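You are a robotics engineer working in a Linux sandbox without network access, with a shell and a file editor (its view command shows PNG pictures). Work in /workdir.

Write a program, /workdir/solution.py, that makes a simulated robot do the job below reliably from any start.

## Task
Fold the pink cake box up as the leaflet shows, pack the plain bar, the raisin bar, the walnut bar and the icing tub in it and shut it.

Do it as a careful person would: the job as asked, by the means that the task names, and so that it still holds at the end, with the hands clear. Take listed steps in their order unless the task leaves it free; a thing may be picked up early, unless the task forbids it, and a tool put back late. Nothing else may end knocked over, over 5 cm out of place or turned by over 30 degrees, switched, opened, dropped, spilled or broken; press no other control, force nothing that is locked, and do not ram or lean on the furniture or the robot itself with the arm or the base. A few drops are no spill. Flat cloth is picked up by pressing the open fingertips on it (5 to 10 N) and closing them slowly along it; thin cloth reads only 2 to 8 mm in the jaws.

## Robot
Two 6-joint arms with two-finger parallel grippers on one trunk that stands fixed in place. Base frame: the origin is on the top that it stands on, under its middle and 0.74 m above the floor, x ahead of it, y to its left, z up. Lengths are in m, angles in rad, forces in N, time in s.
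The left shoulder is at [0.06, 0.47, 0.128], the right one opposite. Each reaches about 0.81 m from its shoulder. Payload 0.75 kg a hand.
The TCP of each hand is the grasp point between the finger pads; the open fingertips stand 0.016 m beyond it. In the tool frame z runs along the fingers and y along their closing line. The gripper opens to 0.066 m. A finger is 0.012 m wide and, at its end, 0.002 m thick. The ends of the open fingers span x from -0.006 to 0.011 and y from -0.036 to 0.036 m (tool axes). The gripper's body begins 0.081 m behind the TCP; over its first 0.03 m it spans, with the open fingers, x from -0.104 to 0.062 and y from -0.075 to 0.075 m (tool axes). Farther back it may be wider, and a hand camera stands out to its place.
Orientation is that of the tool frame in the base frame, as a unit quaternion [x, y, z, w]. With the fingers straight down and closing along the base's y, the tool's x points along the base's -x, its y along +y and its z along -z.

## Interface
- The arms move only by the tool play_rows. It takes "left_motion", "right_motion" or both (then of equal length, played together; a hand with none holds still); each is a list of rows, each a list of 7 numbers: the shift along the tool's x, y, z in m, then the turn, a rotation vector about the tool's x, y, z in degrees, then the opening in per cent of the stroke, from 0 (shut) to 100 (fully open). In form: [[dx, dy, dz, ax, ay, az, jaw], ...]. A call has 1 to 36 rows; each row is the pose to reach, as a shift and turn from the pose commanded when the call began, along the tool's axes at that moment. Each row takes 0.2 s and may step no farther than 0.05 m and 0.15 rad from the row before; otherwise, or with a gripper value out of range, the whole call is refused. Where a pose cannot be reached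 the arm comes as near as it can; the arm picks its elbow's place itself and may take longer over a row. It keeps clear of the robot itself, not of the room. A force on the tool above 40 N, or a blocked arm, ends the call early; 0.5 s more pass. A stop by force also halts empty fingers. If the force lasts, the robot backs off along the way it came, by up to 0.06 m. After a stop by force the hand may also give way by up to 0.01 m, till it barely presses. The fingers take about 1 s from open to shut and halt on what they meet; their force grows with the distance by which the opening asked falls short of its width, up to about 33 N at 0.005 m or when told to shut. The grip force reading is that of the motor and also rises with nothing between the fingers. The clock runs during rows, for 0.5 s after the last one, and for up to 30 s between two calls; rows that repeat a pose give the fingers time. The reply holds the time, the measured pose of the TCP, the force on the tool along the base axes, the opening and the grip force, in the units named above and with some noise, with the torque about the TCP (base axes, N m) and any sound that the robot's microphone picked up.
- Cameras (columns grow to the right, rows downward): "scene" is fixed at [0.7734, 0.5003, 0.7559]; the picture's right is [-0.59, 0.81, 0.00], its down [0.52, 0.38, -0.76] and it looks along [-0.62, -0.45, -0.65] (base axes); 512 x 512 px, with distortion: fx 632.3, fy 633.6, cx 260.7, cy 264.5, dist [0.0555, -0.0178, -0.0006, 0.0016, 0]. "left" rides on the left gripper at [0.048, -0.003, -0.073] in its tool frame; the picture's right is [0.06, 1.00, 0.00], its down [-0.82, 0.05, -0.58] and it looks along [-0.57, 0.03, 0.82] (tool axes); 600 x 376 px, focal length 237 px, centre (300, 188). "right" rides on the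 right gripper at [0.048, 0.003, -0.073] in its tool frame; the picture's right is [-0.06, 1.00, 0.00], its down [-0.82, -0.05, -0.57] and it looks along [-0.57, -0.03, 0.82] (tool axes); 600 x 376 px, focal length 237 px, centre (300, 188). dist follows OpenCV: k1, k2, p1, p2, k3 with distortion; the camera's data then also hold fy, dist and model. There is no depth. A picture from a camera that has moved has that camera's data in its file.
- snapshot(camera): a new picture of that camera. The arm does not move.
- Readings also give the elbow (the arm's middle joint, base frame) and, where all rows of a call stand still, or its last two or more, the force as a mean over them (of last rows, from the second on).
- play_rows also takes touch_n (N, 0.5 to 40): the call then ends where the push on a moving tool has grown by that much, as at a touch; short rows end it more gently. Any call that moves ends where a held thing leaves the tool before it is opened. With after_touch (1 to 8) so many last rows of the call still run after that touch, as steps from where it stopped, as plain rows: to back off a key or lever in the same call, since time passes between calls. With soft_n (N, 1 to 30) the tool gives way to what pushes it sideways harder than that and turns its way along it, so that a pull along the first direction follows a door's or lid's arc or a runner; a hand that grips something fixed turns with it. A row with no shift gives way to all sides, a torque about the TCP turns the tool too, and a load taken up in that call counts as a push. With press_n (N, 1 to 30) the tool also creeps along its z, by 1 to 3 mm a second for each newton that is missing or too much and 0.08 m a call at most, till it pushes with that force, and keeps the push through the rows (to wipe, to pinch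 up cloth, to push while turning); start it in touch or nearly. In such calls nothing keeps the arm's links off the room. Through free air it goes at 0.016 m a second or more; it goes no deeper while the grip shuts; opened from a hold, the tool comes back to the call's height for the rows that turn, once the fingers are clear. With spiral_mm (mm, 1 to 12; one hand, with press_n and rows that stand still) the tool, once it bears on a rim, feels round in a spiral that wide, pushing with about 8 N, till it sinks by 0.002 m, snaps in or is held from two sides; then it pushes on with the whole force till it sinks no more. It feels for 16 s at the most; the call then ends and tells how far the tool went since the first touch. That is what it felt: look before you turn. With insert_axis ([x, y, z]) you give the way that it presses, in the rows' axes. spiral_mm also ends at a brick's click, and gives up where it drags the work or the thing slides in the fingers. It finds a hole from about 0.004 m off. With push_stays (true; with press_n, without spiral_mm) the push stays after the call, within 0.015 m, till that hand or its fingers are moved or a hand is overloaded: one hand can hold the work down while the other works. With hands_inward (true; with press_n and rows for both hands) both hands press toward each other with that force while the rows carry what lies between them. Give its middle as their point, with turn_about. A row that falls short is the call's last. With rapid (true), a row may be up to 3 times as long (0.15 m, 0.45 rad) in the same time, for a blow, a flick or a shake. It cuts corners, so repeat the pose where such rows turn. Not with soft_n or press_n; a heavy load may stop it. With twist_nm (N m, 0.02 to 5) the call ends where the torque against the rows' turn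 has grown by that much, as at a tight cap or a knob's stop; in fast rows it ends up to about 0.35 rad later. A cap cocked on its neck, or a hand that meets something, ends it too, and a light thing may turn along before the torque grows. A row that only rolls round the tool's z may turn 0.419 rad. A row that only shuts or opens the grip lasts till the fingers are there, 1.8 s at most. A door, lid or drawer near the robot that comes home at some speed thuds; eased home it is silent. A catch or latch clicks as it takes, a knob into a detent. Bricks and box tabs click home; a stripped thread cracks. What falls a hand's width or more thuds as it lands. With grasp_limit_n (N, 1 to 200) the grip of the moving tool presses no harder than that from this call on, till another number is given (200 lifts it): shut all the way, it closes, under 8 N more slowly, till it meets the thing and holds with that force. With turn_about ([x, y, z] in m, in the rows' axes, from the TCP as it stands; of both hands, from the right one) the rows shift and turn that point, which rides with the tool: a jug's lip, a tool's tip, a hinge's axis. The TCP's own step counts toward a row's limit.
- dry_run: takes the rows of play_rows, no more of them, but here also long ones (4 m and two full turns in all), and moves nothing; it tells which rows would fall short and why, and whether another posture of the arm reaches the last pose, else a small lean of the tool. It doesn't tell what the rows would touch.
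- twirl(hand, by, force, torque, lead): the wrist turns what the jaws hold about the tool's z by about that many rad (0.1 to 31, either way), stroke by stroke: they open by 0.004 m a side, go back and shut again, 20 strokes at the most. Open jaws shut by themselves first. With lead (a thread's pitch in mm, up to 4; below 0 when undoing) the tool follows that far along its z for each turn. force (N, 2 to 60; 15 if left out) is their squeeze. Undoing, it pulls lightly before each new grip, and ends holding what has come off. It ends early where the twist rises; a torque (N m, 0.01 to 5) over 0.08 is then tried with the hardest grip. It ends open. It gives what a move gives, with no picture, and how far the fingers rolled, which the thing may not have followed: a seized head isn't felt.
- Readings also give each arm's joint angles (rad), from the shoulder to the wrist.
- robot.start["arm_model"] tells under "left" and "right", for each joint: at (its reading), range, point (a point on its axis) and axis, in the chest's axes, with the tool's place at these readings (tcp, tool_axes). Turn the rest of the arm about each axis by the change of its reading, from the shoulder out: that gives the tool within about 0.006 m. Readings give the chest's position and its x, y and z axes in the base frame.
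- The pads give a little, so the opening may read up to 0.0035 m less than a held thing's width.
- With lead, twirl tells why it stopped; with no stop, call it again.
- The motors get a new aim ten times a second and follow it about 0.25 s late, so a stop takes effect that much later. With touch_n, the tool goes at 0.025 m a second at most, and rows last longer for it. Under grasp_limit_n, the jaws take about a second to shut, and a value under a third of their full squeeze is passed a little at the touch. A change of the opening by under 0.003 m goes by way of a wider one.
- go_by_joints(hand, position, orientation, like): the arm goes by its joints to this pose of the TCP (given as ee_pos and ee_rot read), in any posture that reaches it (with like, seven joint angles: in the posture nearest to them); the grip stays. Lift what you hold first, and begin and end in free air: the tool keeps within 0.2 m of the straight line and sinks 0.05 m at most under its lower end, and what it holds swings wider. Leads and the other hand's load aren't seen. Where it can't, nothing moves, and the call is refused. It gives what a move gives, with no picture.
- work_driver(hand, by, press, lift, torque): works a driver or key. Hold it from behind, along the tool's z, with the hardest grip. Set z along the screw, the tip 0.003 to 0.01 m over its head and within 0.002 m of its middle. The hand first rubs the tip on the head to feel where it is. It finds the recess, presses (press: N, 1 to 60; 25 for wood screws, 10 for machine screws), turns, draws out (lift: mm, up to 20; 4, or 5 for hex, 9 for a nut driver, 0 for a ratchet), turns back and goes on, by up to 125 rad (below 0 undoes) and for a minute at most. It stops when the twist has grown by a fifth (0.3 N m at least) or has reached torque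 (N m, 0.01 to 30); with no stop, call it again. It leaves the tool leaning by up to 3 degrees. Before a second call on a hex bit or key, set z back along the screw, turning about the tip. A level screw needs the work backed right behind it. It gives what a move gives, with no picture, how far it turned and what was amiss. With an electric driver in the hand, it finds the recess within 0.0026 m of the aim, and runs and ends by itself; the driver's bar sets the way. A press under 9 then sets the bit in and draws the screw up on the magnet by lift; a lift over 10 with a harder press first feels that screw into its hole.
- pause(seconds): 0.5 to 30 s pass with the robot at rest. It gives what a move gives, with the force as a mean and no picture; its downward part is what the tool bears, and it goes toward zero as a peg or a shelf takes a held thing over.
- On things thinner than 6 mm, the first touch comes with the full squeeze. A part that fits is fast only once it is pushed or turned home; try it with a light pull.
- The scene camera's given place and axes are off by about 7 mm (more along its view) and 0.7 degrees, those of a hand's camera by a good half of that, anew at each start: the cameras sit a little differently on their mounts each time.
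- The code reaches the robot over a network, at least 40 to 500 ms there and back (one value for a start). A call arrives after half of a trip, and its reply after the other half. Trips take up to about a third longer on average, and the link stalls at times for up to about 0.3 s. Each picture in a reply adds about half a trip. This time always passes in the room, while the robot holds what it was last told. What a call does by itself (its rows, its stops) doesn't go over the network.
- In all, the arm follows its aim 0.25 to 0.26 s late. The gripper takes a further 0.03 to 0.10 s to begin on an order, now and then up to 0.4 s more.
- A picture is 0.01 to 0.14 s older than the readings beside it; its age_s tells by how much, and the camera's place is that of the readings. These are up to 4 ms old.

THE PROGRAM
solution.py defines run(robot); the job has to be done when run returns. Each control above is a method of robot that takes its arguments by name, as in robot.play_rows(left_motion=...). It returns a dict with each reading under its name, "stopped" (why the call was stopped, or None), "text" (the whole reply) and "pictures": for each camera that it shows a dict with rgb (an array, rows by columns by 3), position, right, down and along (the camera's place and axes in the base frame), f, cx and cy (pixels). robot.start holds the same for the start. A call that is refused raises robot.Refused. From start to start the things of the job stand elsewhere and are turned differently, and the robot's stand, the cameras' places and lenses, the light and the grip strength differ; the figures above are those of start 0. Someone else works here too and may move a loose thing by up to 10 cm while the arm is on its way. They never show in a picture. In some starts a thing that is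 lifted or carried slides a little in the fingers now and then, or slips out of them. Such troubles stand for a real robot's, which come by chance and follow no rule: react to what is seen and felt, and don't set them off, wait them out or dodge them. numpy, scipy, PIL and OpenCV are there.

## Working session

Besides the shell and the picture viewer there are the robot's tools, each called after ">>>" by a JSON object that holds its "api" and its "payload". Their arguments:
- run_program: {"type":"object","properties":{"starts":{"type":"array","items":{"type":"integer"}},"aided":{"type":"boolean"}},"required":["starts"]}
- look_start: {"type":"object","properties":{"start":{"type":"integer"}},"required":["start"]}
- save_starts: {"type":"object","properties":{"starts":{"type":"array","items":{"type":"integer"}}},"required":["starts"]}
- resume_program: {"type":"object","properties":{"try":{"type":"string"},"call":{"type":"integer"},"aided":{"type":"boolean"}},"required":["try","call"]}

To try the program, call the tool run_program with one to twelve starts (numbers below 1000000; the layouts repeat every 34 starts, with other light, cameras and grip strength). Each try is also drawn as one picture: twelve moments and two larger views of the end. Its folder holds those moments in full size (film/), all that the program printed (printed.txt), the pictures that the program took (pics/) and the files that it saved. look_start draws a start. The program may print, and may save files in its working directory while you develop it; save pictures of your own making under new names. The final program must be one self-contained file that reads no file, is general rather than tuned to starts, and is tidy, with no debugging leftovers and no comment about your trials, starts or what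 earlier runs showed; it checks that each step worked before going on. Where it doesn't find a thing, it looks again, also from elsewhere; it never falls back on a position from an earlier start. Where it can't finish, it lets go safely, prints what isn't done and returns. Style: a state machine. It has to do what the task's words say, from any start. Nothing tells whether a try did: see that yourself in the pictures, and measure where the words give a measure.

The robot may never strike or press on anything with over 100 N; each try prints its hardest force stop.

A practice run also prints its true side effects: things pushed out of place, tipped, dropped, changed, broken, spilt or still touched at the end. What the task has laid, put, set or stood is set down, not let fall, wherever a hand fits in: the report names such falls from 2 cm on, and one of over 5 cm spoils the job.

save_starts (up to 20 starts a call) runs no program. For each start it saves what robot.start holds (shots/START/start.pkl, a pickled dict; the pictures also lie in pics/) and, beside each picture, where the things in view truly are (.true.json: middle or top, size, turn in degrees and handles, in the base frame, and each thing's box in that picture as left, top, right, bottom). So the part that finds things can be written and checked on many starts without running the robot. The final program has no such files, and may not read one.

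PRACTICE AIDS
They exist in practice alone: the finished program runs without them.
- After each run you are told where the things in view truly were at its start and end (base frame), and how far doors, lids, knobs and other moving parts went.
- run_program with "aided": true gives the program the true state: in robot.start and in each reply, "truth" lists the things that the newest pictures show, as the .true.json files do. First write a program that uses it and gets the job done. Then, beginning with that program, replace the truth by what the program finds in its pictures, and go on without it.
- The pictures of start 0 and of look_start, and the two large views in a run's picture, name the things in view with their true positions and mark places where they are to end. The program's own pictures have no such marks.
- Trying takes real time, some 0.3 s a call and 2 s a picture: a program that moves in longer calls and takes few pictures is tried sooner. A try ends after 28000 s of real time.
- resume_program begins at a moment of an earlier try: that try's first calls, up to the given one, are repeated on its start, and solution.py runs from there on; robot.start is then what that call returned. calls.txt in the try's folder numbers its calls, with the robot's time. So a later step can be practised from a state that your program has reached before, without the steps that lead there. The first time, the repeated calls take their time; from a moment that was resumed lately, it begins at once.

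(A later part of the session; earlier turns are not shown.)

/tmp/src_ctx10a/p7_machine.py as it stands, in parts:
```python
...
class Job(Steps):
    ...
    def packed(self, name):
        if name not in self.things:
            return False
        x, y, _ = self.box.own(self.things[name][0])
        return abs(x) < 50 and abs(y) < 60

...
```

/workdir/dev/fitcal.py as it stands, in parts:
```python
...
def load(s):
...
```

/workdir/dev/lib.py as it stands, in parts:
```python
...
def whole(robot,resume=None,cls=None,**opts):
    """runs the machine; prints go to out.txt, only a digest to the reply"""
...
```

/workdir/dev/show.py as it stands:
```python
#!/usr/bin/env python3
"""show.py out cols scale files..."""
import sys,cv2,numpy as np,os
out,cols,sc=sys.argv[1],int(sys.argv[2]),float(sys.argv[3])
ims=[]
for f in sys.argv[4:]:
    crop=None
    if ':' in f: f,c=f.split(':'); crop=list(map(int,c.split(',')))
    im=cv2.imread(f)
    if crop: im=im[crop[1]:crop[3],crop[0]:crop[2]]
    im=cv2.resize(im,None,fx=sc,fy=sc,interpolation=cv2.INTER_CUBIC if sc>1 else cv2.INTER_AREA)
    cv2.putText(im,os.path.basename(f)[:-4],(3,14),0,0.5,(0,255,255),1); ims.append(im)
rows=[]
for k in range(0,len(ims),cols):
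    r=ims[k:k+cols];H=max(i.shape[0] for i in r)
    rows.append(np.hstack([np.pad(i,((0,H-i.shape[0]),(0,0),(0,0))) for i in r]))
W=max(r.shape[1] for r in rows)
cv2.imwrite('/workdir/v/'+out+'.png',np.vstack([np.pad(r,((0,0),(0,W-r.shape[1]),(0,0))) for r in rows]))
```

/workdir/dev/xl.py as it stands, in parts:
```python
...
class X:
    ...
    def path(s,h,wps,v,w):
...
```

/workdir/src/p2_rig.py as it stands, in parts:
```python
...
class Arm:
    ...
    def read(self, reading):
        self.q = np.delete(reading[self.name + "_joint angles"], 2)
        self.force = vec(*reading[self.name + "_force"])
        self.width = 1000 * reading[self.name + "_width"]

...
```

```bash
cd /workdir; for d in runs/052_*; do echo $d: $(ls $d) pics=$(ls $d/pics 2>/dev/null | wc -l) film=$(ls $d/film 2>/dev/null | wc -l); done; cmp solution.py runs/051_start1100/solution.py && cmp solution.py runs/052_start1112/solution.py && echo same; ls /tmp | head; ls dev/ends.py
```

```text
runs/052_start1112: calls.txt film.png printed.txt solution.py pics=0 film=0
runs/052_start1113: calls.txt film.png printed.txt solution.py pics=0 film=0
runs/052_start1114: calls.txt film.png printed.txt solution.py pics=0 film=0
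runs/052_start1115: calls.txt film.png printed.txt solution.py pics=0 film=0
runs/052_start1116: calls.txt film.png printed.txt solution.py pics=0 film=0
runs/052_start1117: calls.txt film.png printed.txt solution.py pics=0 film=0
runs/052_start1118: calls.txt film.png printed.txt solution.py pics=0 film=0
runs/052_start1119: calls.txt film.png printed.txt solution.py pics=0 film=0
runs/052_start1120: calls.txt film.png printed.txt solution.py pics=0 film=0
runs/052_start1121: calls.txt film.png printed.txt solution.py pics=0 film=0
runs/052_start1122: calls.txt film.png printed.txt solution.py pics=0 film=0
runs/052_start1123: calls.txt film.png printed.txt solution.py pics=0 film=0
same
a.py
bash_jobs.1000
bash_tool_c29afef5-3b2d-4eeb-a53f-b14447408727
d1.py
e1.py
e2.py
e3.py
e4.py
e5.py
e6.py
dev/ends.py
```

```bash
cd /workdir; cat > dev/films.py <<'EOF'
import sys,glob,cv2,numpy as np
def pink(im):
    b,g,r=[im[...,k].astype(float)+4 for k in range(3)]
    return ((np.log(r*b/g**2)>0.17)&(r>90)&(r>b)).astype(np.uint8)
E=[];M=[]
for d in sorted(glob.glob(f'/workdir/runs/{sys.argv[1]}_*')):
    f=cv2.imread(d+'/film.png'); big=f[600:1000,120:520]
    m=cv2.morphologyEx(cv2.morphologyEx(pink(big),cv2.MORPH_CLOSE,np.ones((3,3))),cv2.MORPH_OPEN,np.ones((5,5)))
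    n,l,st,c=cv2.connectedComponentsWithStats(m); k=1+np.argmax(st[1:,4]); x,y=[int(np.clip(v,70,330)) for v in c[k]]
    a=cv2.resize(big[y-55:y+55,x-70:x+70],(380,299),interpolation=cv2.INTER_CUBIC); cv2.putText(a,d[-4:],(3,18),0,0.7,(0,255,255),2); E.append(a)
    t=f[400:600,700:900]; x//=2;y//=2
    a=cv2.resize(t[y-33:y+22,x-35:x+35],(380,299),interpolation=cv2.INTER_CUBIC); cv2.putText(a,d[-4:],(3,18),0,0.7,(0,255,255),2); M.append(a)
for n,T in(('a',E),('b',M)): cv2.imwrite(f'/workdir/v/{n}.png',np.vstack([np.hstack(T[k:k+4]) for k in range(0,12,4)]))
EOF
python dev/films.py 052
```

```text
(no output)
```

View /workdir/v/a.png

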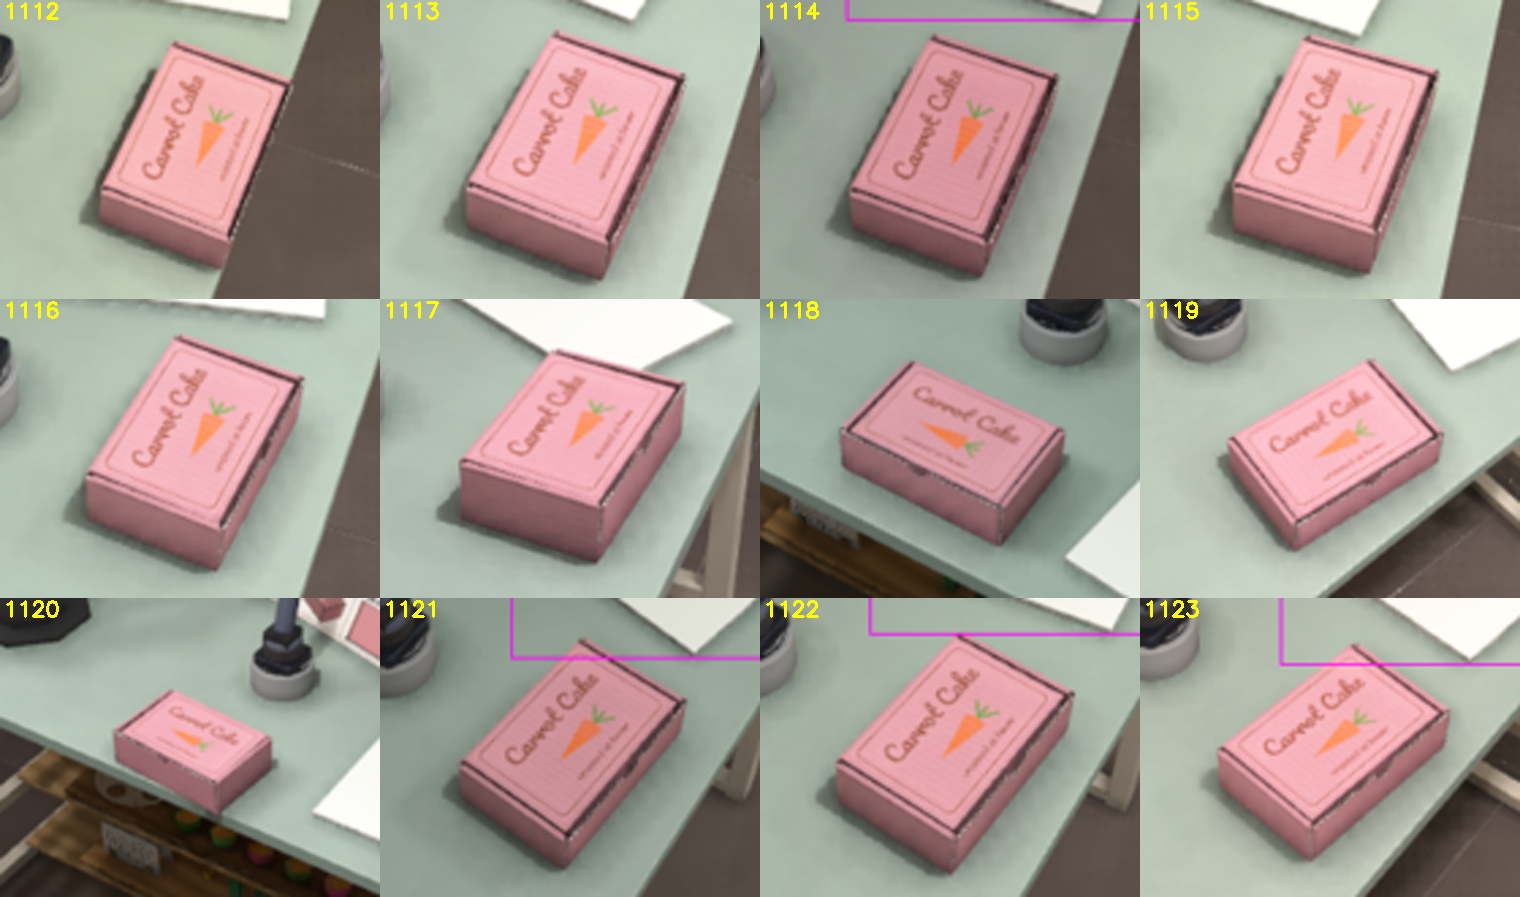

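View /workdir/v/b.png

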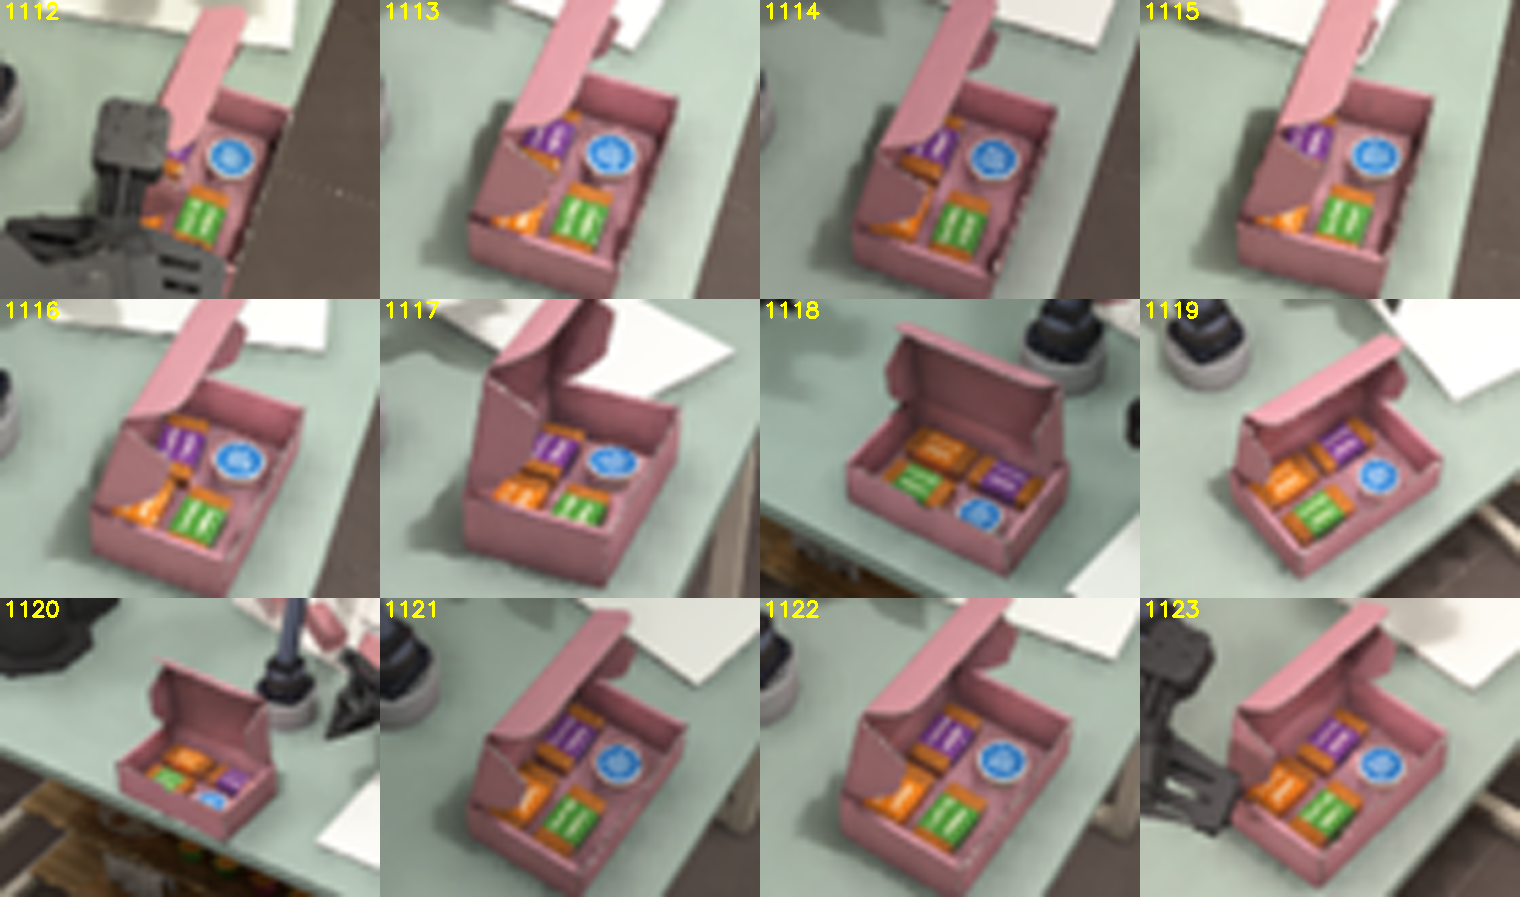

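```bash
cd /workdir; cp solution.py dev/solution_051.py
```

```text
(no output)
```

>>> {"api": "run_program", "payload": {"starts": [1124,1125,1126,1127,1128,1129,1130,1131,1132,1133]}}

```text
start 1124: the program ran to its end; ended at 1264 s after 558 calls; force stops 0; side effects: none; picture: runs/053_start1124/film.png
truly, at the start (base frame, m): pink cake box middle [0.237, -0.065, 0.001], turned 86.0 degrees; plain bar middle [0.228, 0.25, 0.02], turned 87.0 degrees; pink cake box inside top [0.233, -0.064, 0.002], turned 86.0 degrees; raisin bar middle [0.158, 0.269, 0.02], turned 79.0 degrees; walnut bar middle [0.085, 0.265, 0.02], turned 88.0 degrees; icing tub middle [0.017, 0.277, 0.021], turned 84.0 degrees; pink cake box left inner wall middle [0.223, -0.25, 0.001], turned to 0.0 degrees (shut 90.0, open 0.0); pink cake box left front ear middle [0.316, -0.191, 0.001], turned to -0.0 degrees (shut 90.0, open 0.0); pink cake box left wall top middle [0.226, -0.219, 0.001], turned to 0.0 degrees (shut 90.0, open 0.0); small cutting board middle [0.124, 0.266, 0.005], turned 84.0 degrees; pink cake box left outer wall middle [0.228, -0.189, 0.001], turned to 0.0 degrees (shut 90.0, open 0.0); pink cake box right inner wall middle [0.252, 0.121, 0.001], turned to 0.0 degrees (shut 90.0, open 0.0); pink cake box right wall top middle [0.249, 0.09, 0.001], turned to 0.0 degrees (shut 90.0, open 0.0); pink cake box right outer wall middle [0.247, 0.06, 0.001], turned to 0.0 degrees (shut 90.0, open 0.0); pink cake box right front ear middle [0.334, 0.049, 0.001], turned to -0.0 degrees (shut 90.0, open 0.0); pink cake box right back ear middle [0.159, 0.062, 0.001], turned to 0.0 degrees (shut 90.0, open 0.0)
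truly, at the end (base frame, m): 
truly, parts that move: pink cake box left inner wall turns from 90 (shut) to 0 (open) degrees: 0 at the start, 0 to 106.9 on the way, 89.5 at the end; pink cake box left front ear turns from 90 (shut) to 0 (open) degrees: -0 at the start, -27.7 to 155.9 on the way, 89.5 at the end; pink cake box left wall top turns from 90 (shut) to 0 (open) degrees: 0 at the start, -0.6 to 103.9 on the way, 89.8 at the end; pink cake box left outer wall turns from 90 (shut) to 0 (open) degrees: 0 at the start, -0.3 to 90.5 on the way, 89.5 at the end; pink cake box right inner wall turns from 90 (shut) to 0 (open) degrees: 0 at the start, 0 to 106.5 on the way, 91.2 at the end; pink cake box right wall top turns from 90 (shut) to 0 (open) degrees: 0 at the start, -0.2 to 103.8 on the way, 88.1 at the end; pink cake box right outer wall turns from 90 (shut) to 0 (open) degrees: 0 at the start, -0.1 to 90.4 on the way, 89.5 at the end; pink cake box right front ear turns from 90 (shut) to 0 (open) degrees: -0 at the start, -27.7 to 153.7 on the way, 89.5 at the end
The box is folded, packed and shut.

start 1125: the program ran to its end; ended at 1176 s after 559 calls; force stops 0; side effects: none; picture: runs/053_start1125/film.png
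truly, at the start (base frame, m): pink cake box middle [0.204, -0.044, 0.001], turned 71.0 degrees; plain bar middle [0.258, 0.271, 0.02], turned 85.0 degrees; pink cake box inside top [0.2, -0.043, 0.002], turned 71.0 degrees; raisin bar middle [0.188, 0.294, 0.02], turned 77.0 degrees; walnut bar middle [0.115, 0.292, 0.02], turned 86.0 degrees; icing tub middle [0.048, 0.307, 0.021], turned 82.0 degrees; small cutting board middle [0.155, 0.292, 0.005], turned 82.0 degrees; pink cake box right inner wall middle [0.264, 0.131, 0.001], turned to 0.0 degrees (shut 90.0, open 0.0); pink cake box left front ear middle [0.248, -0.187, 0.001], turned to -0.0 degrees (shut 90.0, open 0.0); pink cake box right wall top middle [0.255, 0.102, 0.001], turned to 0.0 degrees (shut 90.0, open 0.0); pink cake box right outer wall middle [0.245, 0.073, 0.001], turned to 0.0 degrees (shut 90.0, open 0.0); pink cake box right back ear middle [0.16, 0.098, 0.001], turned to 0.0 degrees (shut 90.0, open 0.0); pink cake box left inner wall middle [0.144, -0.22, 0.001], turned to 0.0 degrees (shut 90.0, open 0.0); pink cake box left wall top middle [0.154, -0.191, 0.001], turned to 0.0 degrees (shut 90.0, open 0.0); pink cake box right front ear middle [0.326, 0.041, 0.001], turned to -0.0 degrees (shut 90.0, open 0.0); pink cake box right lid wing middle [0.069, 0.117, 0.001], turned to 0.0 degrees (shut 90.0, open 0.0)
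truly, at the end (base frame, m): small cutting board middle [0.155, 0.292, 0.005], turned 82.0 degrees
truly, parts that move: pink cake box right inner wall turns from 90 (shut) to 0 (open) degrees: 0 at the start, 0 to 106 on the way, 90.3 at the end; pink cake box left front ear turns from 90 (shut) to 0 (open) degrees: -0 at the start, -27.7 to 156.1 on the way, 89.5 at the end; pink cake box right wall top turns from 90 (shut) to 0 (open) degrees: 0 at the start, 0 to 104 on the way, 89 at the end; pink cake box right outer wall turns from 90 (shut) to 0 (open) degrees: 0 at the start, -0.3 to 90.4 on the way, 89.5 at the end; pink cake box right back ear turns from 90 (shut) to 0 (open) degrees: 0 at the start, -58.4 to 151.2 on the way, 89.5 at the end; pink cake box left inner wall turns from 90 (shut) to 0 (open) degrees: 0 at the start, 0 to 106.4 on the way, 91.2 at the end; pink cake box left wall top turns from 90 (shut) to 0 (open) degrees: 0 at the start, -0.5 to 102.3 on the way, 88.1 at the end; pink cake box right front ear turns from 90 (shut) to 0 (open) degrees: -0 at the start, -27.7 to 156.3 on the way, 89.5 at the end
The box is folded, packed and shut.

start 1126: the program ran to its end; ended at 1224 s after 563 calls; force stops 1, the hardest at 40 N; side effects: none; picture: runs/053_start1126/film.png
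truly, at the start (base frame, m): pink cake box middle [0.184, -0.081, 0.001], turned 71.0 degrees; plain bar middle [0.242, 0.265, 0.02], turned 99.0 degrees; pink cake box inside top [0.18, -0.08, 0.002], turned 71.0 degrees; raisin bar middle [0.169, 0.269, 0.02], turned 91.0 degrees; walnut bar middle [0.099, 0.249, 0.02], turned 100.0 degrees; icing tub middle [0.03, 0.246, 0.021], turned 96.0 degrees; pink cake box left front ear middle [0.229, -0.223, 0.001], turned to -0.0 degrees (shut 90.0, open 0.0); small cutting board middle [0.137, 0.258, 0.005], turned 96.0 degrees; pink cake box left inner wall middle [0.125, -0.257, 0.001], turned to 0.0 degrees (shut 90.0, open 0.0); pink cake box right inner wall middle [0.243, 0.095, 0.001], turned to 0.0 degrees (shut 90.0, open 0.0); pink cake box left wall top middle [0.134, -0.229, 0.001], turned to 0.0 degrees (shut 90.0, open 0.0); pink cake box left outer wall middle [0.144, -0.199, 0.001], turned to 0.0 degrees (shut 90.0, open 0.0); pink cake box right wall top middle [0.233, 0.066, 0.001], turned to 0.0 degrees (shut 90.0, open 0.0); pink cake box front wall middle [0.268, -0.11, 0.001], turned to 0.0 degrees (shut 90.0, open 0.0); pink cake box right outer wall middle [0.223, 0.037, 0.001], turned to 0.0 degrees (shut 90.0, open 0.0); pink cake box right back ear middle [0.139, 0.061, 0.001], turned to 0.0 degrees (shut 90.0, open 0.0)
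truly, at the end (base frame, m): 
truly, parts that move: pink cake box left front ear turns from 90 (shut) to 0 (open) degrees: -0 at the start, -27.4 to 155 on the way, 89.5 at the end; pink cake box left inner wall turns from 90 (shut) to 0 (open) degrees: 0 at the start, 0 to 107.6 on the way, 90.1 at the end; pink cake box right inner wall turns from 90 (shut) to 0 (open) degrees: 0 at the start, 0 to 108.3 on the way, 88.5 at the end; pink cake box left wall top turns from 90 (shut) to 0 (open) degrees: 0 at the start, 0 to 103.4 on the way, 89.2 at the end; pink cake box left outer wall turns from 90 (shut) to 0 (open) degrees: 0 at the start, -0.3 to 90.5 on the way, 89.5 at the end; pink cake box right wall top turns from 90 (shut) to 0 (open) degrees: 0 at the start, 0 to 103.5 on the way, 90.8 at the end; pink cake box front wall turns from 90 (shut) to 0 (open) degrees: 0 at the start, -0.5 to 148.9 on the way, 86.9 at the end; pink cake box right outer wall turns from 90 (shut) to 0 (open) degrees: 0 at the start, -0.1 to 90.4 on the way, 89.5 at the end
The box is folded, packed and shut.

start 1127: the program ran to its end; ended at 1332 s after 560 calls; force stops 0; side effects: none; picture: runs/053_start1127/film.png
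truly, at the start (base frame, m): pink cake box middle [0.189, -0.084, 0.001], turned 108.0 degrees; plain bar middle [0.208, 0.3, 0.02], turned 93.0 degrees; pink cake box inside top [0.185, -0.086, 0.002], turned 108.0 degrees; raisin bar middle [0.136, 0.312, 0.02], turned 85.0 degrees; walnut bar middle [0.064, 0.3, 0.02], turned 94.0 degrees; icing tub middle [-0.005, 0.306, 0.021], turned 90.0 degrees; pink cake box left inner wall middle [0.246, -0.261, 0.001], turned to 0.0 degrees (shut 90.0, open 0.0); pink cake box left wall top middle [0.237, -0.232, 0.001], turned to 0.0 degrees (shut 90.0, open 0.0); pink cake box left front ear middle [0.31, -0.172, 0.001], turned to -0.0 degrees (shut 90.0, open 0.0); small cutting board middle [0.103, 0.305, 0.005], turned 90.0 degrees; pink cake box left outer wall middle [0.227, -0.203, 0.001], turned to 0.0 degrees (shut 90.0, open 0.0); pink cake box left back ear middle [0.142, -0.226, 0.001], turned to 0.0 degrees (shut 90.0, open 0.0)
truly, at the end (base frame, m): small cutting board middle [0.103, 0.305, 0.005], turned 90.0 degrees
truly, parts that move: pink cake box left inner wall turns from 90 (shut) to 0 (open) degrees: 0 at the start, 0 to 106.5 on the way, 91.6 at the end; pink cake box left wall top turns from 90 (shut) to 0 (open) degrees: 0 at the start, 0 to 89.6 on the way, 87.7 at the end; pink cake box left front ear turns from 90 (shut) to 0 (open) degrees: -0 at the start, -23.1 to 157.8 on the way, 89.5 at the end; pink cake box left outer wall turns from 90 (shut) to 0 (open) degrees: 0 at the start, -0.4 to 90.5 on the way, 89.5 at the end; pink cake box left back ear turns from 90 (shut) to 0 (open) degrees: 0 at the start, -49 to 157.9 on the way, 89.5 at the end; pink cake box back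 wall turns from 90 (shut) to 0 (open) degrees: -0 at the start, -1.3 to 156.5 on the way, 85.7 at the end; pink cake box front wall turns from 90 (shut) to 0 (open) degrees: 0 at the start, -0.9 to 147.3 on the way, 87.4 at the end; pink cake box left lid wing turns from 90 (shut) to 0 (open) degrees: 0 at the start, 0 to 159.4 on the way, 91.6 at the end
The box is folded, packed and shut.

start 1128: the program ran to its end; ended at 1254 s after 587 calls; force stops 0; side effects: none; picture: runs/053_start1128/film.png
truly, at the start (base frame, m): pink cake box middle [0.185, -0.14, 0.001], turned 107.0 degrees; plain bar middle [0.232, 0.295, 0.02], turned 94.0 degrees; pink cake box inside top [0.181, -0.141, 0.002], turned 107.0 degrees; raisin bar middle [0.16, 0.305, 0.02], turned 86.0 degrees; walnut bar middle [0.088, 0.292, 0.02], turned 95.0 degrees; icing tub middle [0.019, 0.295, 0.021], turned 91.0 degrees; pink cake box left inner wall middle [0.239, -0.318, 0.001], turned to 0.0 degrees (shut 90.0, open 0.0); pink cake box left wall top middle [0.23, -0.289, 0.001], turned to 0.0 degrees (shut 90.0, open 0.0); small cutting board middle [0.127, 0.298, 0.005], turned 91.0 degrees; pink cake box left front ear middle [0.304, -0.23, 0.001], turned to -0.0 degrees (shut 90.0, open 0.0); pink cake box left outer wall middle [0.221, -0.259, 0.001], turned to 0.0 degrees (shut 90.0, open 0.0); pink cake box left back ear middle [0.136, -0.281, 0.001], turned to 0.0 degrees (shut 90.0, open 0.0); pink cake box front wall middle [0.27, -0.114, 0.001], turned to 0.0 degrees (shut 90.0, open 0.0); pink cake box left lid wing middle [0.045, -0.297, 0.001], turned to 0.0 degrees (shut 90.0, open 0.0)
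truly, at the end (base frame, m): 
truly, parts that move: pink cake box left inner wall turns from 90 (shut) to 0 (open) degrees: 0 at the start, -0.1 to 106.2 on the way, 91.6 at the end; pink cake box left wall top turns from 90 (shut) to 0 (open) degrees: 0 at the start, 0 to 101.4 on the way, 87.7 at the end; pink cake box left front ear turns from 90 (shut) to 0 (open) degrees: -0 at the start, -25.6 to 156.1 on the way, 89.5 at the end; pink cake box left outer wall turns from 90 (shut) to 0 (open) degrees: 0 at the start, -0.4 to 90.6 on the way, 89.5 at the end; pink cake box left back ear turns from 90 (shut) to 0 (open) degrees: 0 at the start, -45.6 to 149.6 on the way, 89.5 at the end; pink cake box front wall turns from 90 (shut) to 0 (open) degrees: 0 at the start, -0.7 to 148.2 on the way, 86.4 at the end; pink cake box left lid wing turns from 90 (shut) to 0 (open) degrees: 0 at the start, -9.2 to 159.9 on the way, 92.9 at the end; pink cake box back wall turns from 90 (shut) to 0 (open) degrees: -0 at the start, -1.1 to 155.4 on the way, 86.4 at the end
Trying to roll the left wall: the left hand does not get to its place
The box is folded, packed and shut.

start 1129: the program ran to its end; ended at 1252 s after 570 calls; force stops 0; side effects: none; picture: runs/053_start1129/film.png
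truly, at the start (base frame, m): pink cake box middle [0.229, -0.129, 0.001], turned 77.0 degrees; plain bar middle [0.249, 0.244, 0.02], turned 80.0 degrees; pink cake box inside top [0.225, -0.128, 0.002], turned 77.0 degrees; raisin bar middle [0.182, 0.272, 0.02], turned 72.0 degrees; walnut bar middle [0.109, 0.276, 0.02], turned 81.0 degrees; icing tub middle [0.043, 0.297, 0.021], turned 77.0 degrees; pink cake box left front ear middle [0.287, -0.266, 0.001], turned to -0.0 degrees (shut 90.0, open 0.0); pink cake box left inner wall middle [0.187, -0.309, 0.001], turned to 0.0 degrees (shut 90.0, open 0.0); pink cake box left wall top middle [0.194, -0.28, 0.001], turned to 0.0 degrees (shut 90.0, open 0.0); pink cake box left outer wall middle [0.201, -0.25, 0.001], turned to 0.0 degrees (shut 90.0, open 0.0); pink cake box front wall middle [0.316, -0.149, 0.001], turned to 0.0 degrees (shut 90.0, open 0.0); pink cake box left back ear middle [0.116, -0.226, 0.001], turned to 0.0 degrees (shut 90.0, open 0.0); small cutting board middle [0.148, 0.272, 0.005], turned 77.0 degrees
truly, at the end (base frame, m): 
truly, parts that move: pink cake box left front ear turns from 90 (shut) to 0 (open) degrees: -0 at the start, -27.7 to 153.4 on the way, 89.5 at the end; pink cake box left inner wall turns from 90 (shut) to 0 (open) degrees: 0 at the start, 0 to 105.5 on the way, 90.9 at the end; pink cake box left wall top turns from 90 (shut) to 0 (open) degrees: 0 at the start, 0 to 102.7 on the way, 88.4 at the end; pink cake box left outer wall turns from 90 (shut) to 0 (open) degrees: 0 at the start, -0.1 to 90.5 on the way, 89.5 at the end; pink cake box front wall turns from 90 (shut) to 0 (open) degrees: 0 at the start, -0.6 to 149.5 on the way, 84.7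 at the end; pink cake box left back ear turns from 90 (shut) to 0 (open) degrees: 0 at the start, -53.6 to 150.2 on the way, 89.5 at the end; pink cake box back wall turns from 90 (shut) to 0 (open) degrees: -0 at the start, -0.8 to 157.6 on the way, 86.5 at the end; pink cake box right outer wall turns from 90 (shut) to 0 (open) degrees: 0 at the start, -0.1 to 90.4 on the way, 89.5 at the end
Trying to pack the plain bar: stopped in row 12 (left hand): the held thing left the tool; the commanded pose is now the measured one
The box is folded, packed and shut.

start 1130: the program ran to its end; ended at 1138 s after 556 calls; force stops 0; side effects: none; picture: runs/053_start1130/film.png
truly, at the start (base frame, m): pink cake box middle [0.171, -0.114, 0.001], turned 82.0 degrees; plain bar middle [0.224, 0.305, 0.02], turned 109.0 degrees; pink cake box inside top [0.167, -0.114, 0.002], turned 82.0 degrees; raisin bar middle [0.151, 0.297, 0.02], turned 101.0 degrees; walnut bar middle [0.085, 0.266, 0.02], turned 110.0 degrees; icing tub middle [0.017, 0.252, 0.021], turned 106.0 degrees; small cutting board middle [0.121, 0.281, 0.005], turned 106.0 degrees; pink cake box left front ear middle [0.241, -0.246, 0.001], turned to -0.0 degrees (shut 90.0, open 0.0); pink cake box left inner wall middle [0.144, -0.298, 0.001], turned to 0.0 degrees (shut 90.0, open 0.0); pink cake box left wall top middle [0.149, -0.268, 0.001], turned to 0.0 degrees (shut 90.0, open 0.0); pink cake box right inner wall middle [0.197, 0.07, 0.001], turned to 0.0 degrees (shut 90.0, open 0.0); pink cake box left outer wall middle [0.153, -0.237, 0.001], turned to 0.0 degrees (shut 90.0, open 0.0); pink cake box right wall top middle [0.193, 0.039, 0.001], turned to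 0.0 degrees (shut 90.0, open 0.0); pink cake box front wall middle [0.259, -0.127, 0.001], turned to 0.0 degrees (shut 90.0, open 0.0); pink cake box right front ear middle [0.275, -0.008, 0.001], turned to -0.0 degrees (shut 90.0, open 0.0); pink cake box right outer wall middle [0.189, 0.009, 0.001], turned to 0.0 degrees (shut 90.0, open 0.0)
truly, at the end (base frame, m): 
truly, parts that move: pink cake box left front ear turns from 90 (shut) to 0 (open) degrees: -0 at the start, -27.7 to 154.1 on the way, 89.5 at the end; pink cake box left inner wall turns from 90 (shut) to 0 (open) degrees: 0 at the start, 0 to 105.1 on the way, 89.8 at the end; pink cake box left wall top turns from 90 (shut) to 0 (open) degrees: 0 at the start, 0 to 103.8 on the way, 89.5 at the end; pink cake box right inner wall turns from 90 (shut) to 0 (open) degrees: 0 at the start, 0 to 105.5 on the way, 89 at the end; pink cake box left outer wall turns from 90 (shut) to 0 (open) degrees: 0 at the start, -0.2 to 90.4 on the way, 89.5 at the end; pink cake box right wall top turns from 90 (shut) to 0 (open) degrees: 0 at the start, 0 to 101.1 on the way, 90.3 at the end; pink cake box front wall turns from 90 (shut) to 0 (open) degrees: 0 at the start, -0.8 to 148.9 on the way, 87.7 at the end; pink cake box right front ear turns from 90 (shut) to 0 (open) degrees: -0 at the start, -27.7 to 153.8 on the way, 89.5 at the end
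Trying to pack the raisin bar: the raisin bar has gone from its place
The box is folded, packed and shut.

start 1131: the program ran to its end; ended at 1392 s after 578 calls; force stops 0; side effects: none; picture: runs/053_start1131/film.png
truly, at the start (base frame, m): pink cake box middle [0.242, -0.075, 0.001], turned 73.0 degrees; plain bar middle [0.269, 0.298, 0.02], turned 89.0 degrees; pink cake box inside top [0.238, -0.074, 0.002], turned 73.0 degrees; raisin bar middle [0.198, 0.315, 0.02], turned 81.0 degrees; walnut bar middle [0.125, 0.308, 0.02], turned 90.0 degrees; icing tub middle [0.057, 0.318, 0.021], turned 86.0 degrees; small cutting board middle [0.165, 0.31, 0.005], turned 86.0 degrees; pink cake box left front ear middle [0.29, -0.216, 0.001], turned to -0.0 degrees (shut 90.0, open 0.0); pink cake box left inner wall middle [0.187, -0.252, 0.001], turned to 0.0 degrees (shut 90.0, open 0.0); pink cake box left wall top middle [0.196, -0.223, 0.001], turned to 0.0 degrees (shut 90.0, open 0.0); pink cake box left outer wall middle [0.205, -0.194, 0.001], turned to 0.0 degrees (shut 90.0, open 0.0); pink cake box right inner wall middle [0.296, 0.102, 0.001], turned to 0.0 degrees (shut 90.0, open 0.0); pink cake box front wall middle [0.327, -0.101, 0.001], turned to 0.0 degrees (shut 90.0, open 0.0); pink cake box right wall top middle [0.287, 0.073, 0.001], turned to 0.0 degrees (shut 90.0, open 0.0)
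truly, at the end (base frame, m): small cutting board middle [0.165, 0.31, 0.005], turned 86.0 degrees
truly, parts that move: pink cake box left front ear turns from 90 (shut) to 0 (open) degrees: -0 at the start, -18.9 to 168 on the way, 89.5 at the end; pink cake box left inner wall turns from 90 (shut) to 0 (open) degrees: 0 at the start, 0 to 106.1 on the way, 89.8 at the end; pink cake box left wall top turns from 90 (shut) to 0 (open) degrees: 0 at the start, -0.7 to 103.3 on the way, 89.5 at the end; pink cake box left outer wall turns from 90 (shut) to 0 (open) degrees: 0 at the start, -0.1 to 90.7 on the way, 89.5 at the end; pink cake box right inner wall turns from 90 (shut) to 0 (open) degrees: 0 at the start, 0 to 111.4 on the way, 89.1 at the end; pink cake box front wall turns from 90 (shut) to 0 (open) degrees: 0 at the start, -0.7 to 145.9 on the way, 86 at the end; pink cake box right wall top turns from 90 (shut) to 0 (open) degrees: 0 at the start, 0 to 103.4 on the way, 90.2 at the end; pink cake box left back ear turns from 90 (shut) to 0 (open) degrees: 0 at the start, -53.2 to 151 on the way, 89.5 at the end
The box is folded, packed and shut.

start 1132: the program ran to its end; ended at 1290 s after 603 calls; force stops 2, the hardest at 40 N; side effects: none; picture: runs/053_start1132/film.png
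truly, at the start (base frame, m): pink cake box middle [0.156, -0.143, 0.001], turned 97.0 degrees; plain bar middle [0.21, 0.226, 0.02], turned 71.0 degrees; pink cake box inside top [0.152, -0.144, 0.002], turned 97.0 degrees; raisin bar middle [0.148, 0.264, 0.02], turned 63.0 degrees; walnut bar middle [0.076, 0.28, 0.02], turned 72.0 degrees; pink cake box left front ear middle [0.257, -0.252, 0.001], turned to -0.0 degrees (shut 90.0, open 0.0); pink cake box left inner wall middle [0.177, -0.327, 0.001], turned to 0.0 degrees (shut 90.0, open 0.0); pink cake box left wall top middle [0.174, -0.297, 0.001], turned to 0.0 degrees (shut 90.0, open 0.0); pink cake box left outer wall middle [0.17, -0.267, 0.001], turned to 0.0 degrees (shut 90.0, open 0.0); small cutting board middle [0.114, 0.27, 0.005], turned 68.0 degrees; pink cake box left back ear middle [0.082, -0.273, 0.001], turned to 0.0 degrees (shut 90.0, open 0.0); pink cake box front wall middle [0.244, -0.133, 0.001], turned to 0.0 degrees (shut 90.0, open 0.0)
truly, at the end (base frame, m): 
truly, parts that move: pink cake box left front ear turns from 90 (shut) to 0 (open) degrees: -0 at the start, -23 to 154 on the way, 89.5 at the end; pink cake box left inner wall turns from 90 (shut) to 0 (open) degrees: 0 at the start, -0.1 to 105 on the way, 88.9 at the end; pink cake box left wall top turns from 90 (shut) to 0 (open) degrees: 0 at the start, 0 to 103.5 on the way, 90.3 at the end; pink cake box left outer wall turns from 90 (shut) to 0 (open) degrees: 0 at the start, -0.1 to 90.5 on the way, 89.5 at the end; pink cake box left back ear turns from 90 (shut) to 0 (open) degrees: 0 at the start, -54.3 to 153.5 on the way, 89.5 at the end; pink cake box front wall turns from 90 (shut) to 0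 (open) degrees: 0 at the start, -0.4 to 147.3 on the way, 87 at the end; pink cake box back wall turns from 90 (shut) to 0 (open) degrees: -0 at the start, -1.1 to 158.2 on the way, 86.7 at the end; pink cake box right front ear turns from 90 (shut) to 0 (open) degrees: -0 at the start, -23 to 153 on the way, 89.5 at the end
Trying to line the box up for the back wall: stopped in row 4 (right hand): the force on the tool passed its limit at 40 N (the readings are from after the stop); the commanded pose is now the measured one
Trying to line the box up for the back wall: stopped in row 4 (right hand): the force on the tool passed its limit at 40 N (the readings are from after the stop); the commanded pose is now the measured one
The box is folded, packed and shut.

start 1133: the program ran to its end; ended at 1237 s after 544 calls; force stops 0; side effects: none; picture: runs/053_start1133/film.png
truly, at the start (base frame, m): pink cake box middle [0.197, -0.042, 0.001], turned 105.0 degrees; plain bar middle [0.277, 0.281, 0.02], turned 89.0 degrees; pink cake box inside top [0.193, -0.043, 0.002], turned 105.0 degrees; raisin bar middle [0.206, 0.298, 0.02], turned 81.0 degrees; walnut bar middle [0.133, 0.291, 0.02], turned 90.0 degrees; icing tub middle [0.065, 0.301, 0.021], turned 86.0 degrees; pink cake box left inner wall middle [0.244, -0.222, 0.001], turned to 0.0 degrees (shut 90.0, open 0.0); small cutting board middle [0.172, 0.293, 0.005], turned 86.0 degrees; pink cake box left wall top middle [0.236, -0.193, 0.001], turned to 0.0 degrees (shut 90.0, open 0.0); pink cake box left front ear middle [0.312, -0.137, 0.001], turned to -0.0 degrees (shut 90.0, open 0.0); pink cake box left outer wall middle [0.228, -0.163, 0.001], turned to 0.0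 degrees (shut 90.0, open 0.0); pink cake box left back ear middle [0.142, -0.181, 0.001], turned to 0.0 degrees (shut 90.0, open 0.0)
truly, at the end (base frame, m): pink cake box middle [0.327, -0.119, 0.001], turned 85.0 degrees; plain bar middle [0.277, 0.281, 0.02], turned 89.0 degrees; pink cake box inside top [0.323, -0.119, 0.002], turned 85.0 degrees; raisin bar middle [0.206, 0.298, 0.02], turned 81.0 degrees; walnut bar middle [0.133, 0.291, 0.02], turned 90.0 degrees; icing tub middle [0.065, 0.301, 0.021], turned 86.0 degrees; small cutting board middle [0.172, 0.293, 0.005], turned 86.0 degrees; pink cake box left lid wing middle [0.201, -0.217, 0.1], turned to 1.8 degrees (shut 90.0, open 0.0); pink cake box left wall top middle [0.315, -0.25, 0.048], turned to 27.2 degrees (shut 90.0, open 0.0)
truly, parts that move: pink cake box left inner wall turns from 90 (shut) to 0 (open) degrees: 0 at the start, -0.1 to 126 on the way, 75.5 at the end; pink cake box left wall top turns from 90 (shut) to 0 (open) degrees: 0 at the start, 0 to 67.1 on the way, 27.2 at the end; pink cake box left front ear turns from 90 (shut) to 0 (open) degrees: -0 at the start, -27.7 to 154.7 on the way, 89.5 at the end; pink cake box left outer wall turns from 90 (shut) to 0 (open) degrees: 0 at the start, -0.2 to 90.9 on the way, 51.6 at the end; pink cake box left back ear turns from 90 (shut) to 0 (open) degrees: 0 at the start, -25.2 to 151.2 on the way, 87.6 at the end; pink cake box back wall turns from 90 (shut) to 0 (open) degrees: -0 at the start, -1.3 to 148.1 on the way, 80.1 at the end; pink cake box front wall turns from 90 (shut) to 0 (open) degrees: 0 at the start, -0.8 to 149.8 on the way, 90.1 at the end; pink cake box left lid wing turns from 90 (shut) to 0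 (open) degrees: 0 at the start, -6.8 to 20.2 on the way, 1.8 at the end
Trying to fold the back wall: the lid is not between the fingers
Giving up: could not roll the right wall. Not done: side walls, wings, packing, shutting.
```

```bash
cd /workdir; python dev/ends.py 053; python -c "
import cv2,numpy as np
a=np.vstack([cv2.imread('/workdir/v/shut_a.png'),cv2.imread('/workdir/v/shut_b.png')]); cv2.imwrite('/workdir/v/a.png',cv2.resize(a,None,fx=.7,fy=.7,interpolation=cv2.INTER_AREA))
cv2.imwrite('/workdir/v/b.png',cv2.resize(cv2.imread('/workdir/v/packed.png'),None,fx=.65,fy=.65,interpolation=cv2.INTER_AREA))"; ls runs/053_start1133/pics/*scene.png | xargs -n1 basename | paste -sd' '; grep -v -E "play_rows|snapshot" runs/053_start1133/calls.txt | paste -sd'|'
```

```text
000_scene.png 002_scene.png 047_scene.png 069_scene.png 090_scene.png 106_scene.png 129_scene.png 148_scene.png 175_scene.png 195_scene.png 215_scene.png 247_scene.png 292_scene.png 339_scene.png 356_scene.png 384_scene.png 409_scene.png 445_scene.png 475_scene.png 506_scene.png 535_scene.png 565_scene.png 593_scene.png
58 135.2 s go_by_joints|77 176.3 s go_by_joints|124 298.9 s go_by_joints|133 343.1 s pause|137 359.7 s go_by_joints|202 519.9 s pause|225 574.2 s pause|242 601.8 s pause|270 660.6 s pause|287 689.1 s pause|330 785.8 s pause|354 838.7 s pause
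```

View /workdir/v/a.png

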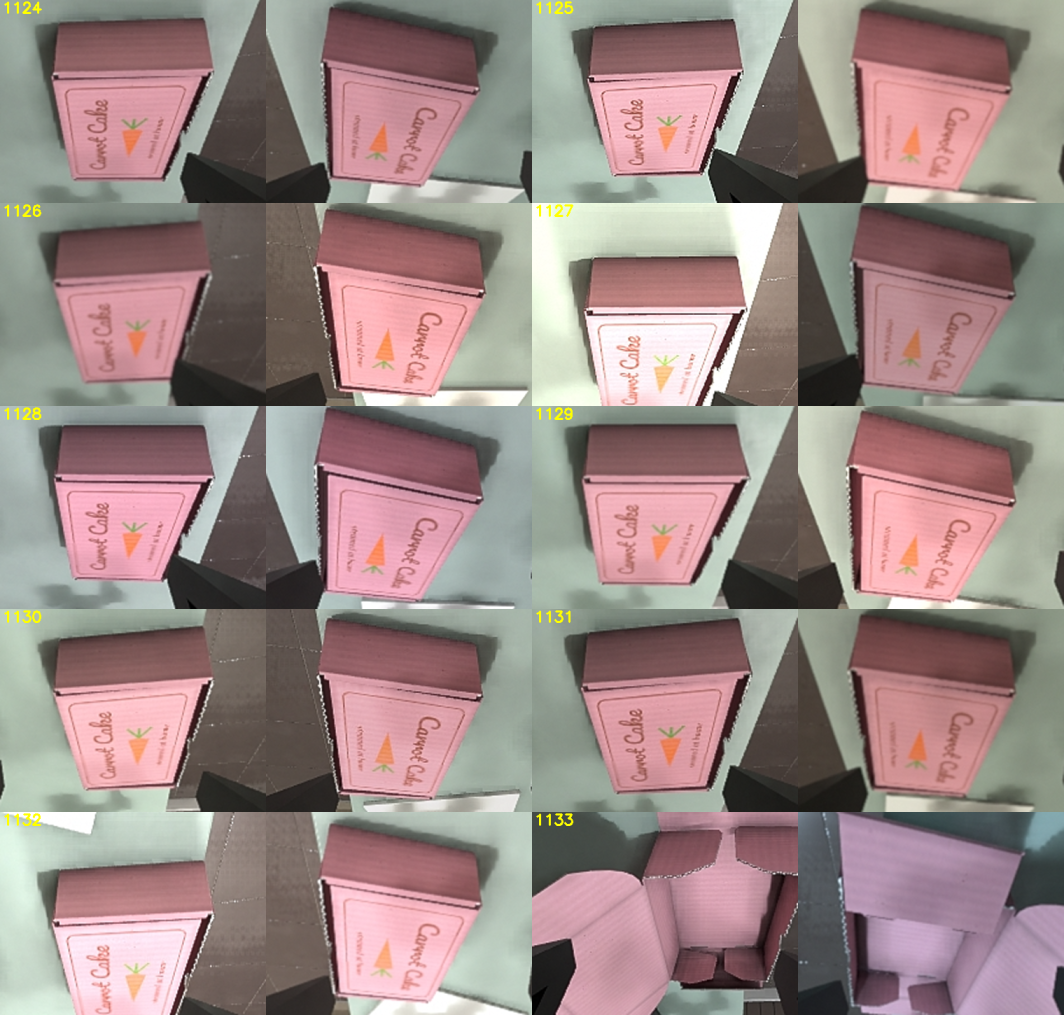

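View /workdir/v/b.png

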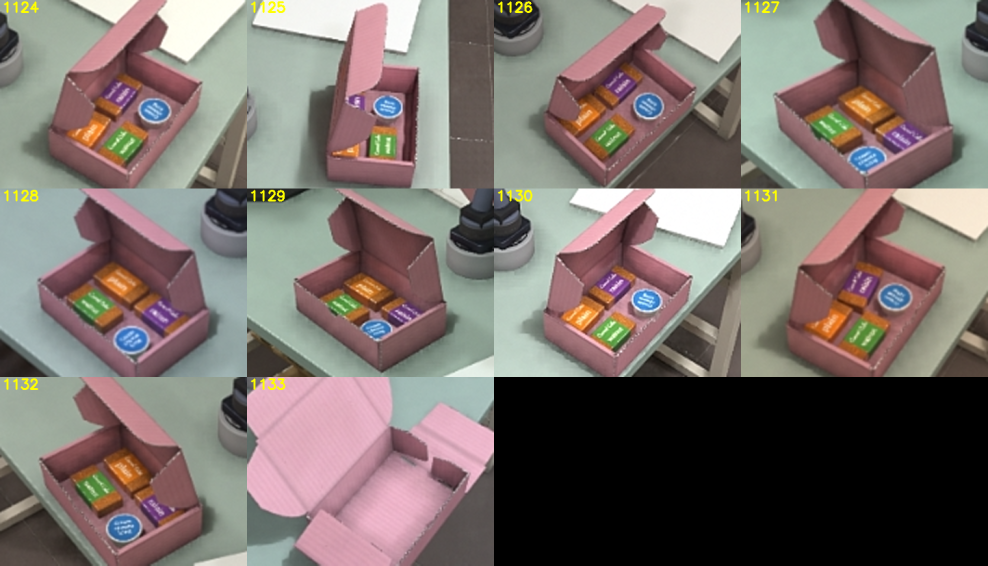

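```bash
cd /workdir; P=runs/053_start1133/pics; python dev/show.py a 4 0.6 $(for n in 069 090 106 129 148 175 247 384; do echo $P/${n}_scene.png; done)
```

```text
(no output)
```

View /workdir/v/a.png

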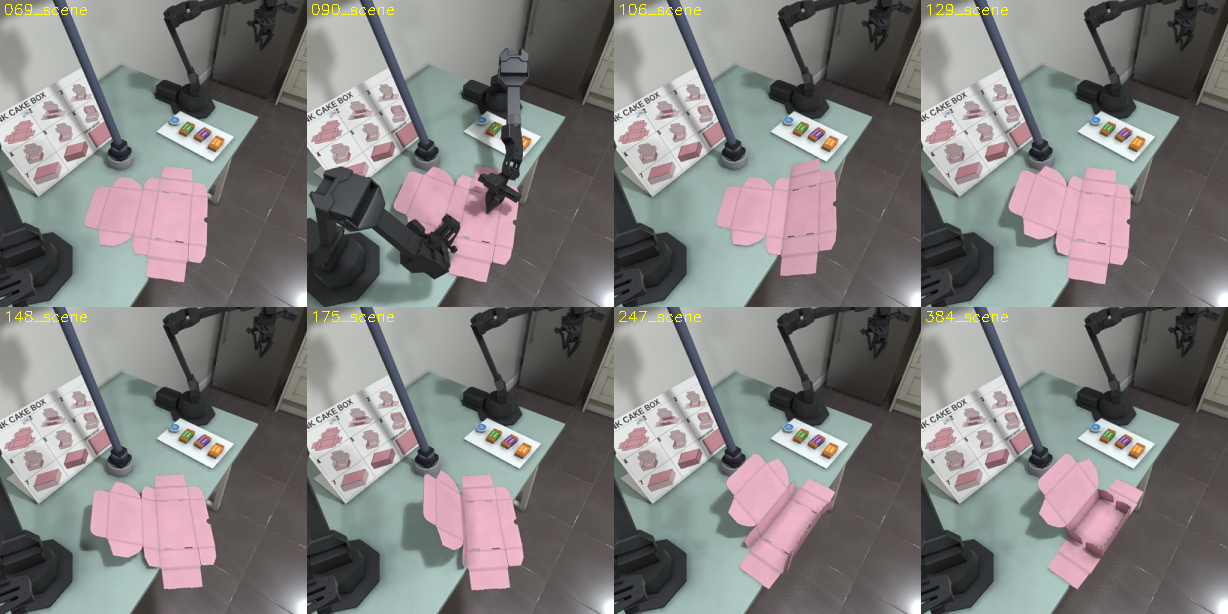

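```bash
cd /workdir; export OMP_NUM_THREADS=1; cat > solution.py <<'EOF'
import sys,os
sys.path.insert(0,'/workdir/dev')
from lib import *
def run(robot):
    whole(robot,talk=True,pics=True,budget=430)
EOF
cat > /tmp/w.py <<'EOF'
import glob,pickle,re
out=[]
for d in sorted(glob.glob('/workdir/runs/04[68]_*')+glob.glob('/workdir/runs/050_*')):
    try: L={e[0]:e for e in pickle.load(open(d+'/log.pkl','rb'))}
    except Exception as e: continue
    t=open(d+'/out.txt').read().split('== fold the front wall')[0]
    ns=sorted({int(m) for m in re.findall(r'\[(\d+)\]   gripped',t)})
    empt=[1000*L[n][2]['right_width'] for n in L if n<60 and 'right_width' in L[n][2] and L[n][2]['right_width']<.003]
    back=re.findall(r'== fold the back wall.*? back=(\d+)',t)
    out.append(f"{d[-9:].split('t')[-1]}:"+','.join(f"{1000*L[n][2]['right_width']:.1f}" for n in ns)+f"(e{max(empt) if empt else -9:.1f}) b{'/'.join(back)}")
print(' | '.join(out))
EOF
python /tmp/w.py
```

```text
0:1.4(e0.4) b84 | 10:0.8(e0.0) b86 | 14:(e0.4) b | 19:0.9(e0.9) b85 | 2:1.6(e0.1) b84 | 23:0.6(e0.1) b84 | 24:0.8(e0.5) b85 | 29:1.8,16.5(e0.2) b61/86 | 3:4.9,0.9(e0.0) b61/84 | 5:1.4(e-9.0) b84 | 7:1.6(e0.0) b84 | 8:1.2(e0.0) b84 | 1026:1.0(e0.2) b84 | 1028:1.0(e0.1) b84 | 1034:1.0(e0.0) b84 | 1035:0.9(e0.4) b84 | 1038:0.6(e0.0) b85 | 1041:1.6(e0.2) b83 | 1045:0.6(e0.4) b84 | 1047:1.1,1.4(e0.0) b24/75/84 | 1049:1.0(e0.0) b84 | 1050:0.9(e0.1) b85 | 1052:0.9(e0.3) b84 | 1053:0.9(e0.0) b85 | 1054:0.9(e0.0) b86 | 1055:1.0(e0.1) b85 | 1056:0.9(e0.0) b85 | 1057:1.3(e0.1) b85 | 1058:1.0(e0.1) b84 | 1059:1.6(e0.0) b84 | 1061:1.2(e0.3) b85 | 1063:1.6(e0.0) b83 | 1064:0.9(e0.0) b84 | 1065:1.2(e0.0) b85 | 1066:0.8(e0.1) b84 | 1067:1.0(e0.1) b84
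```

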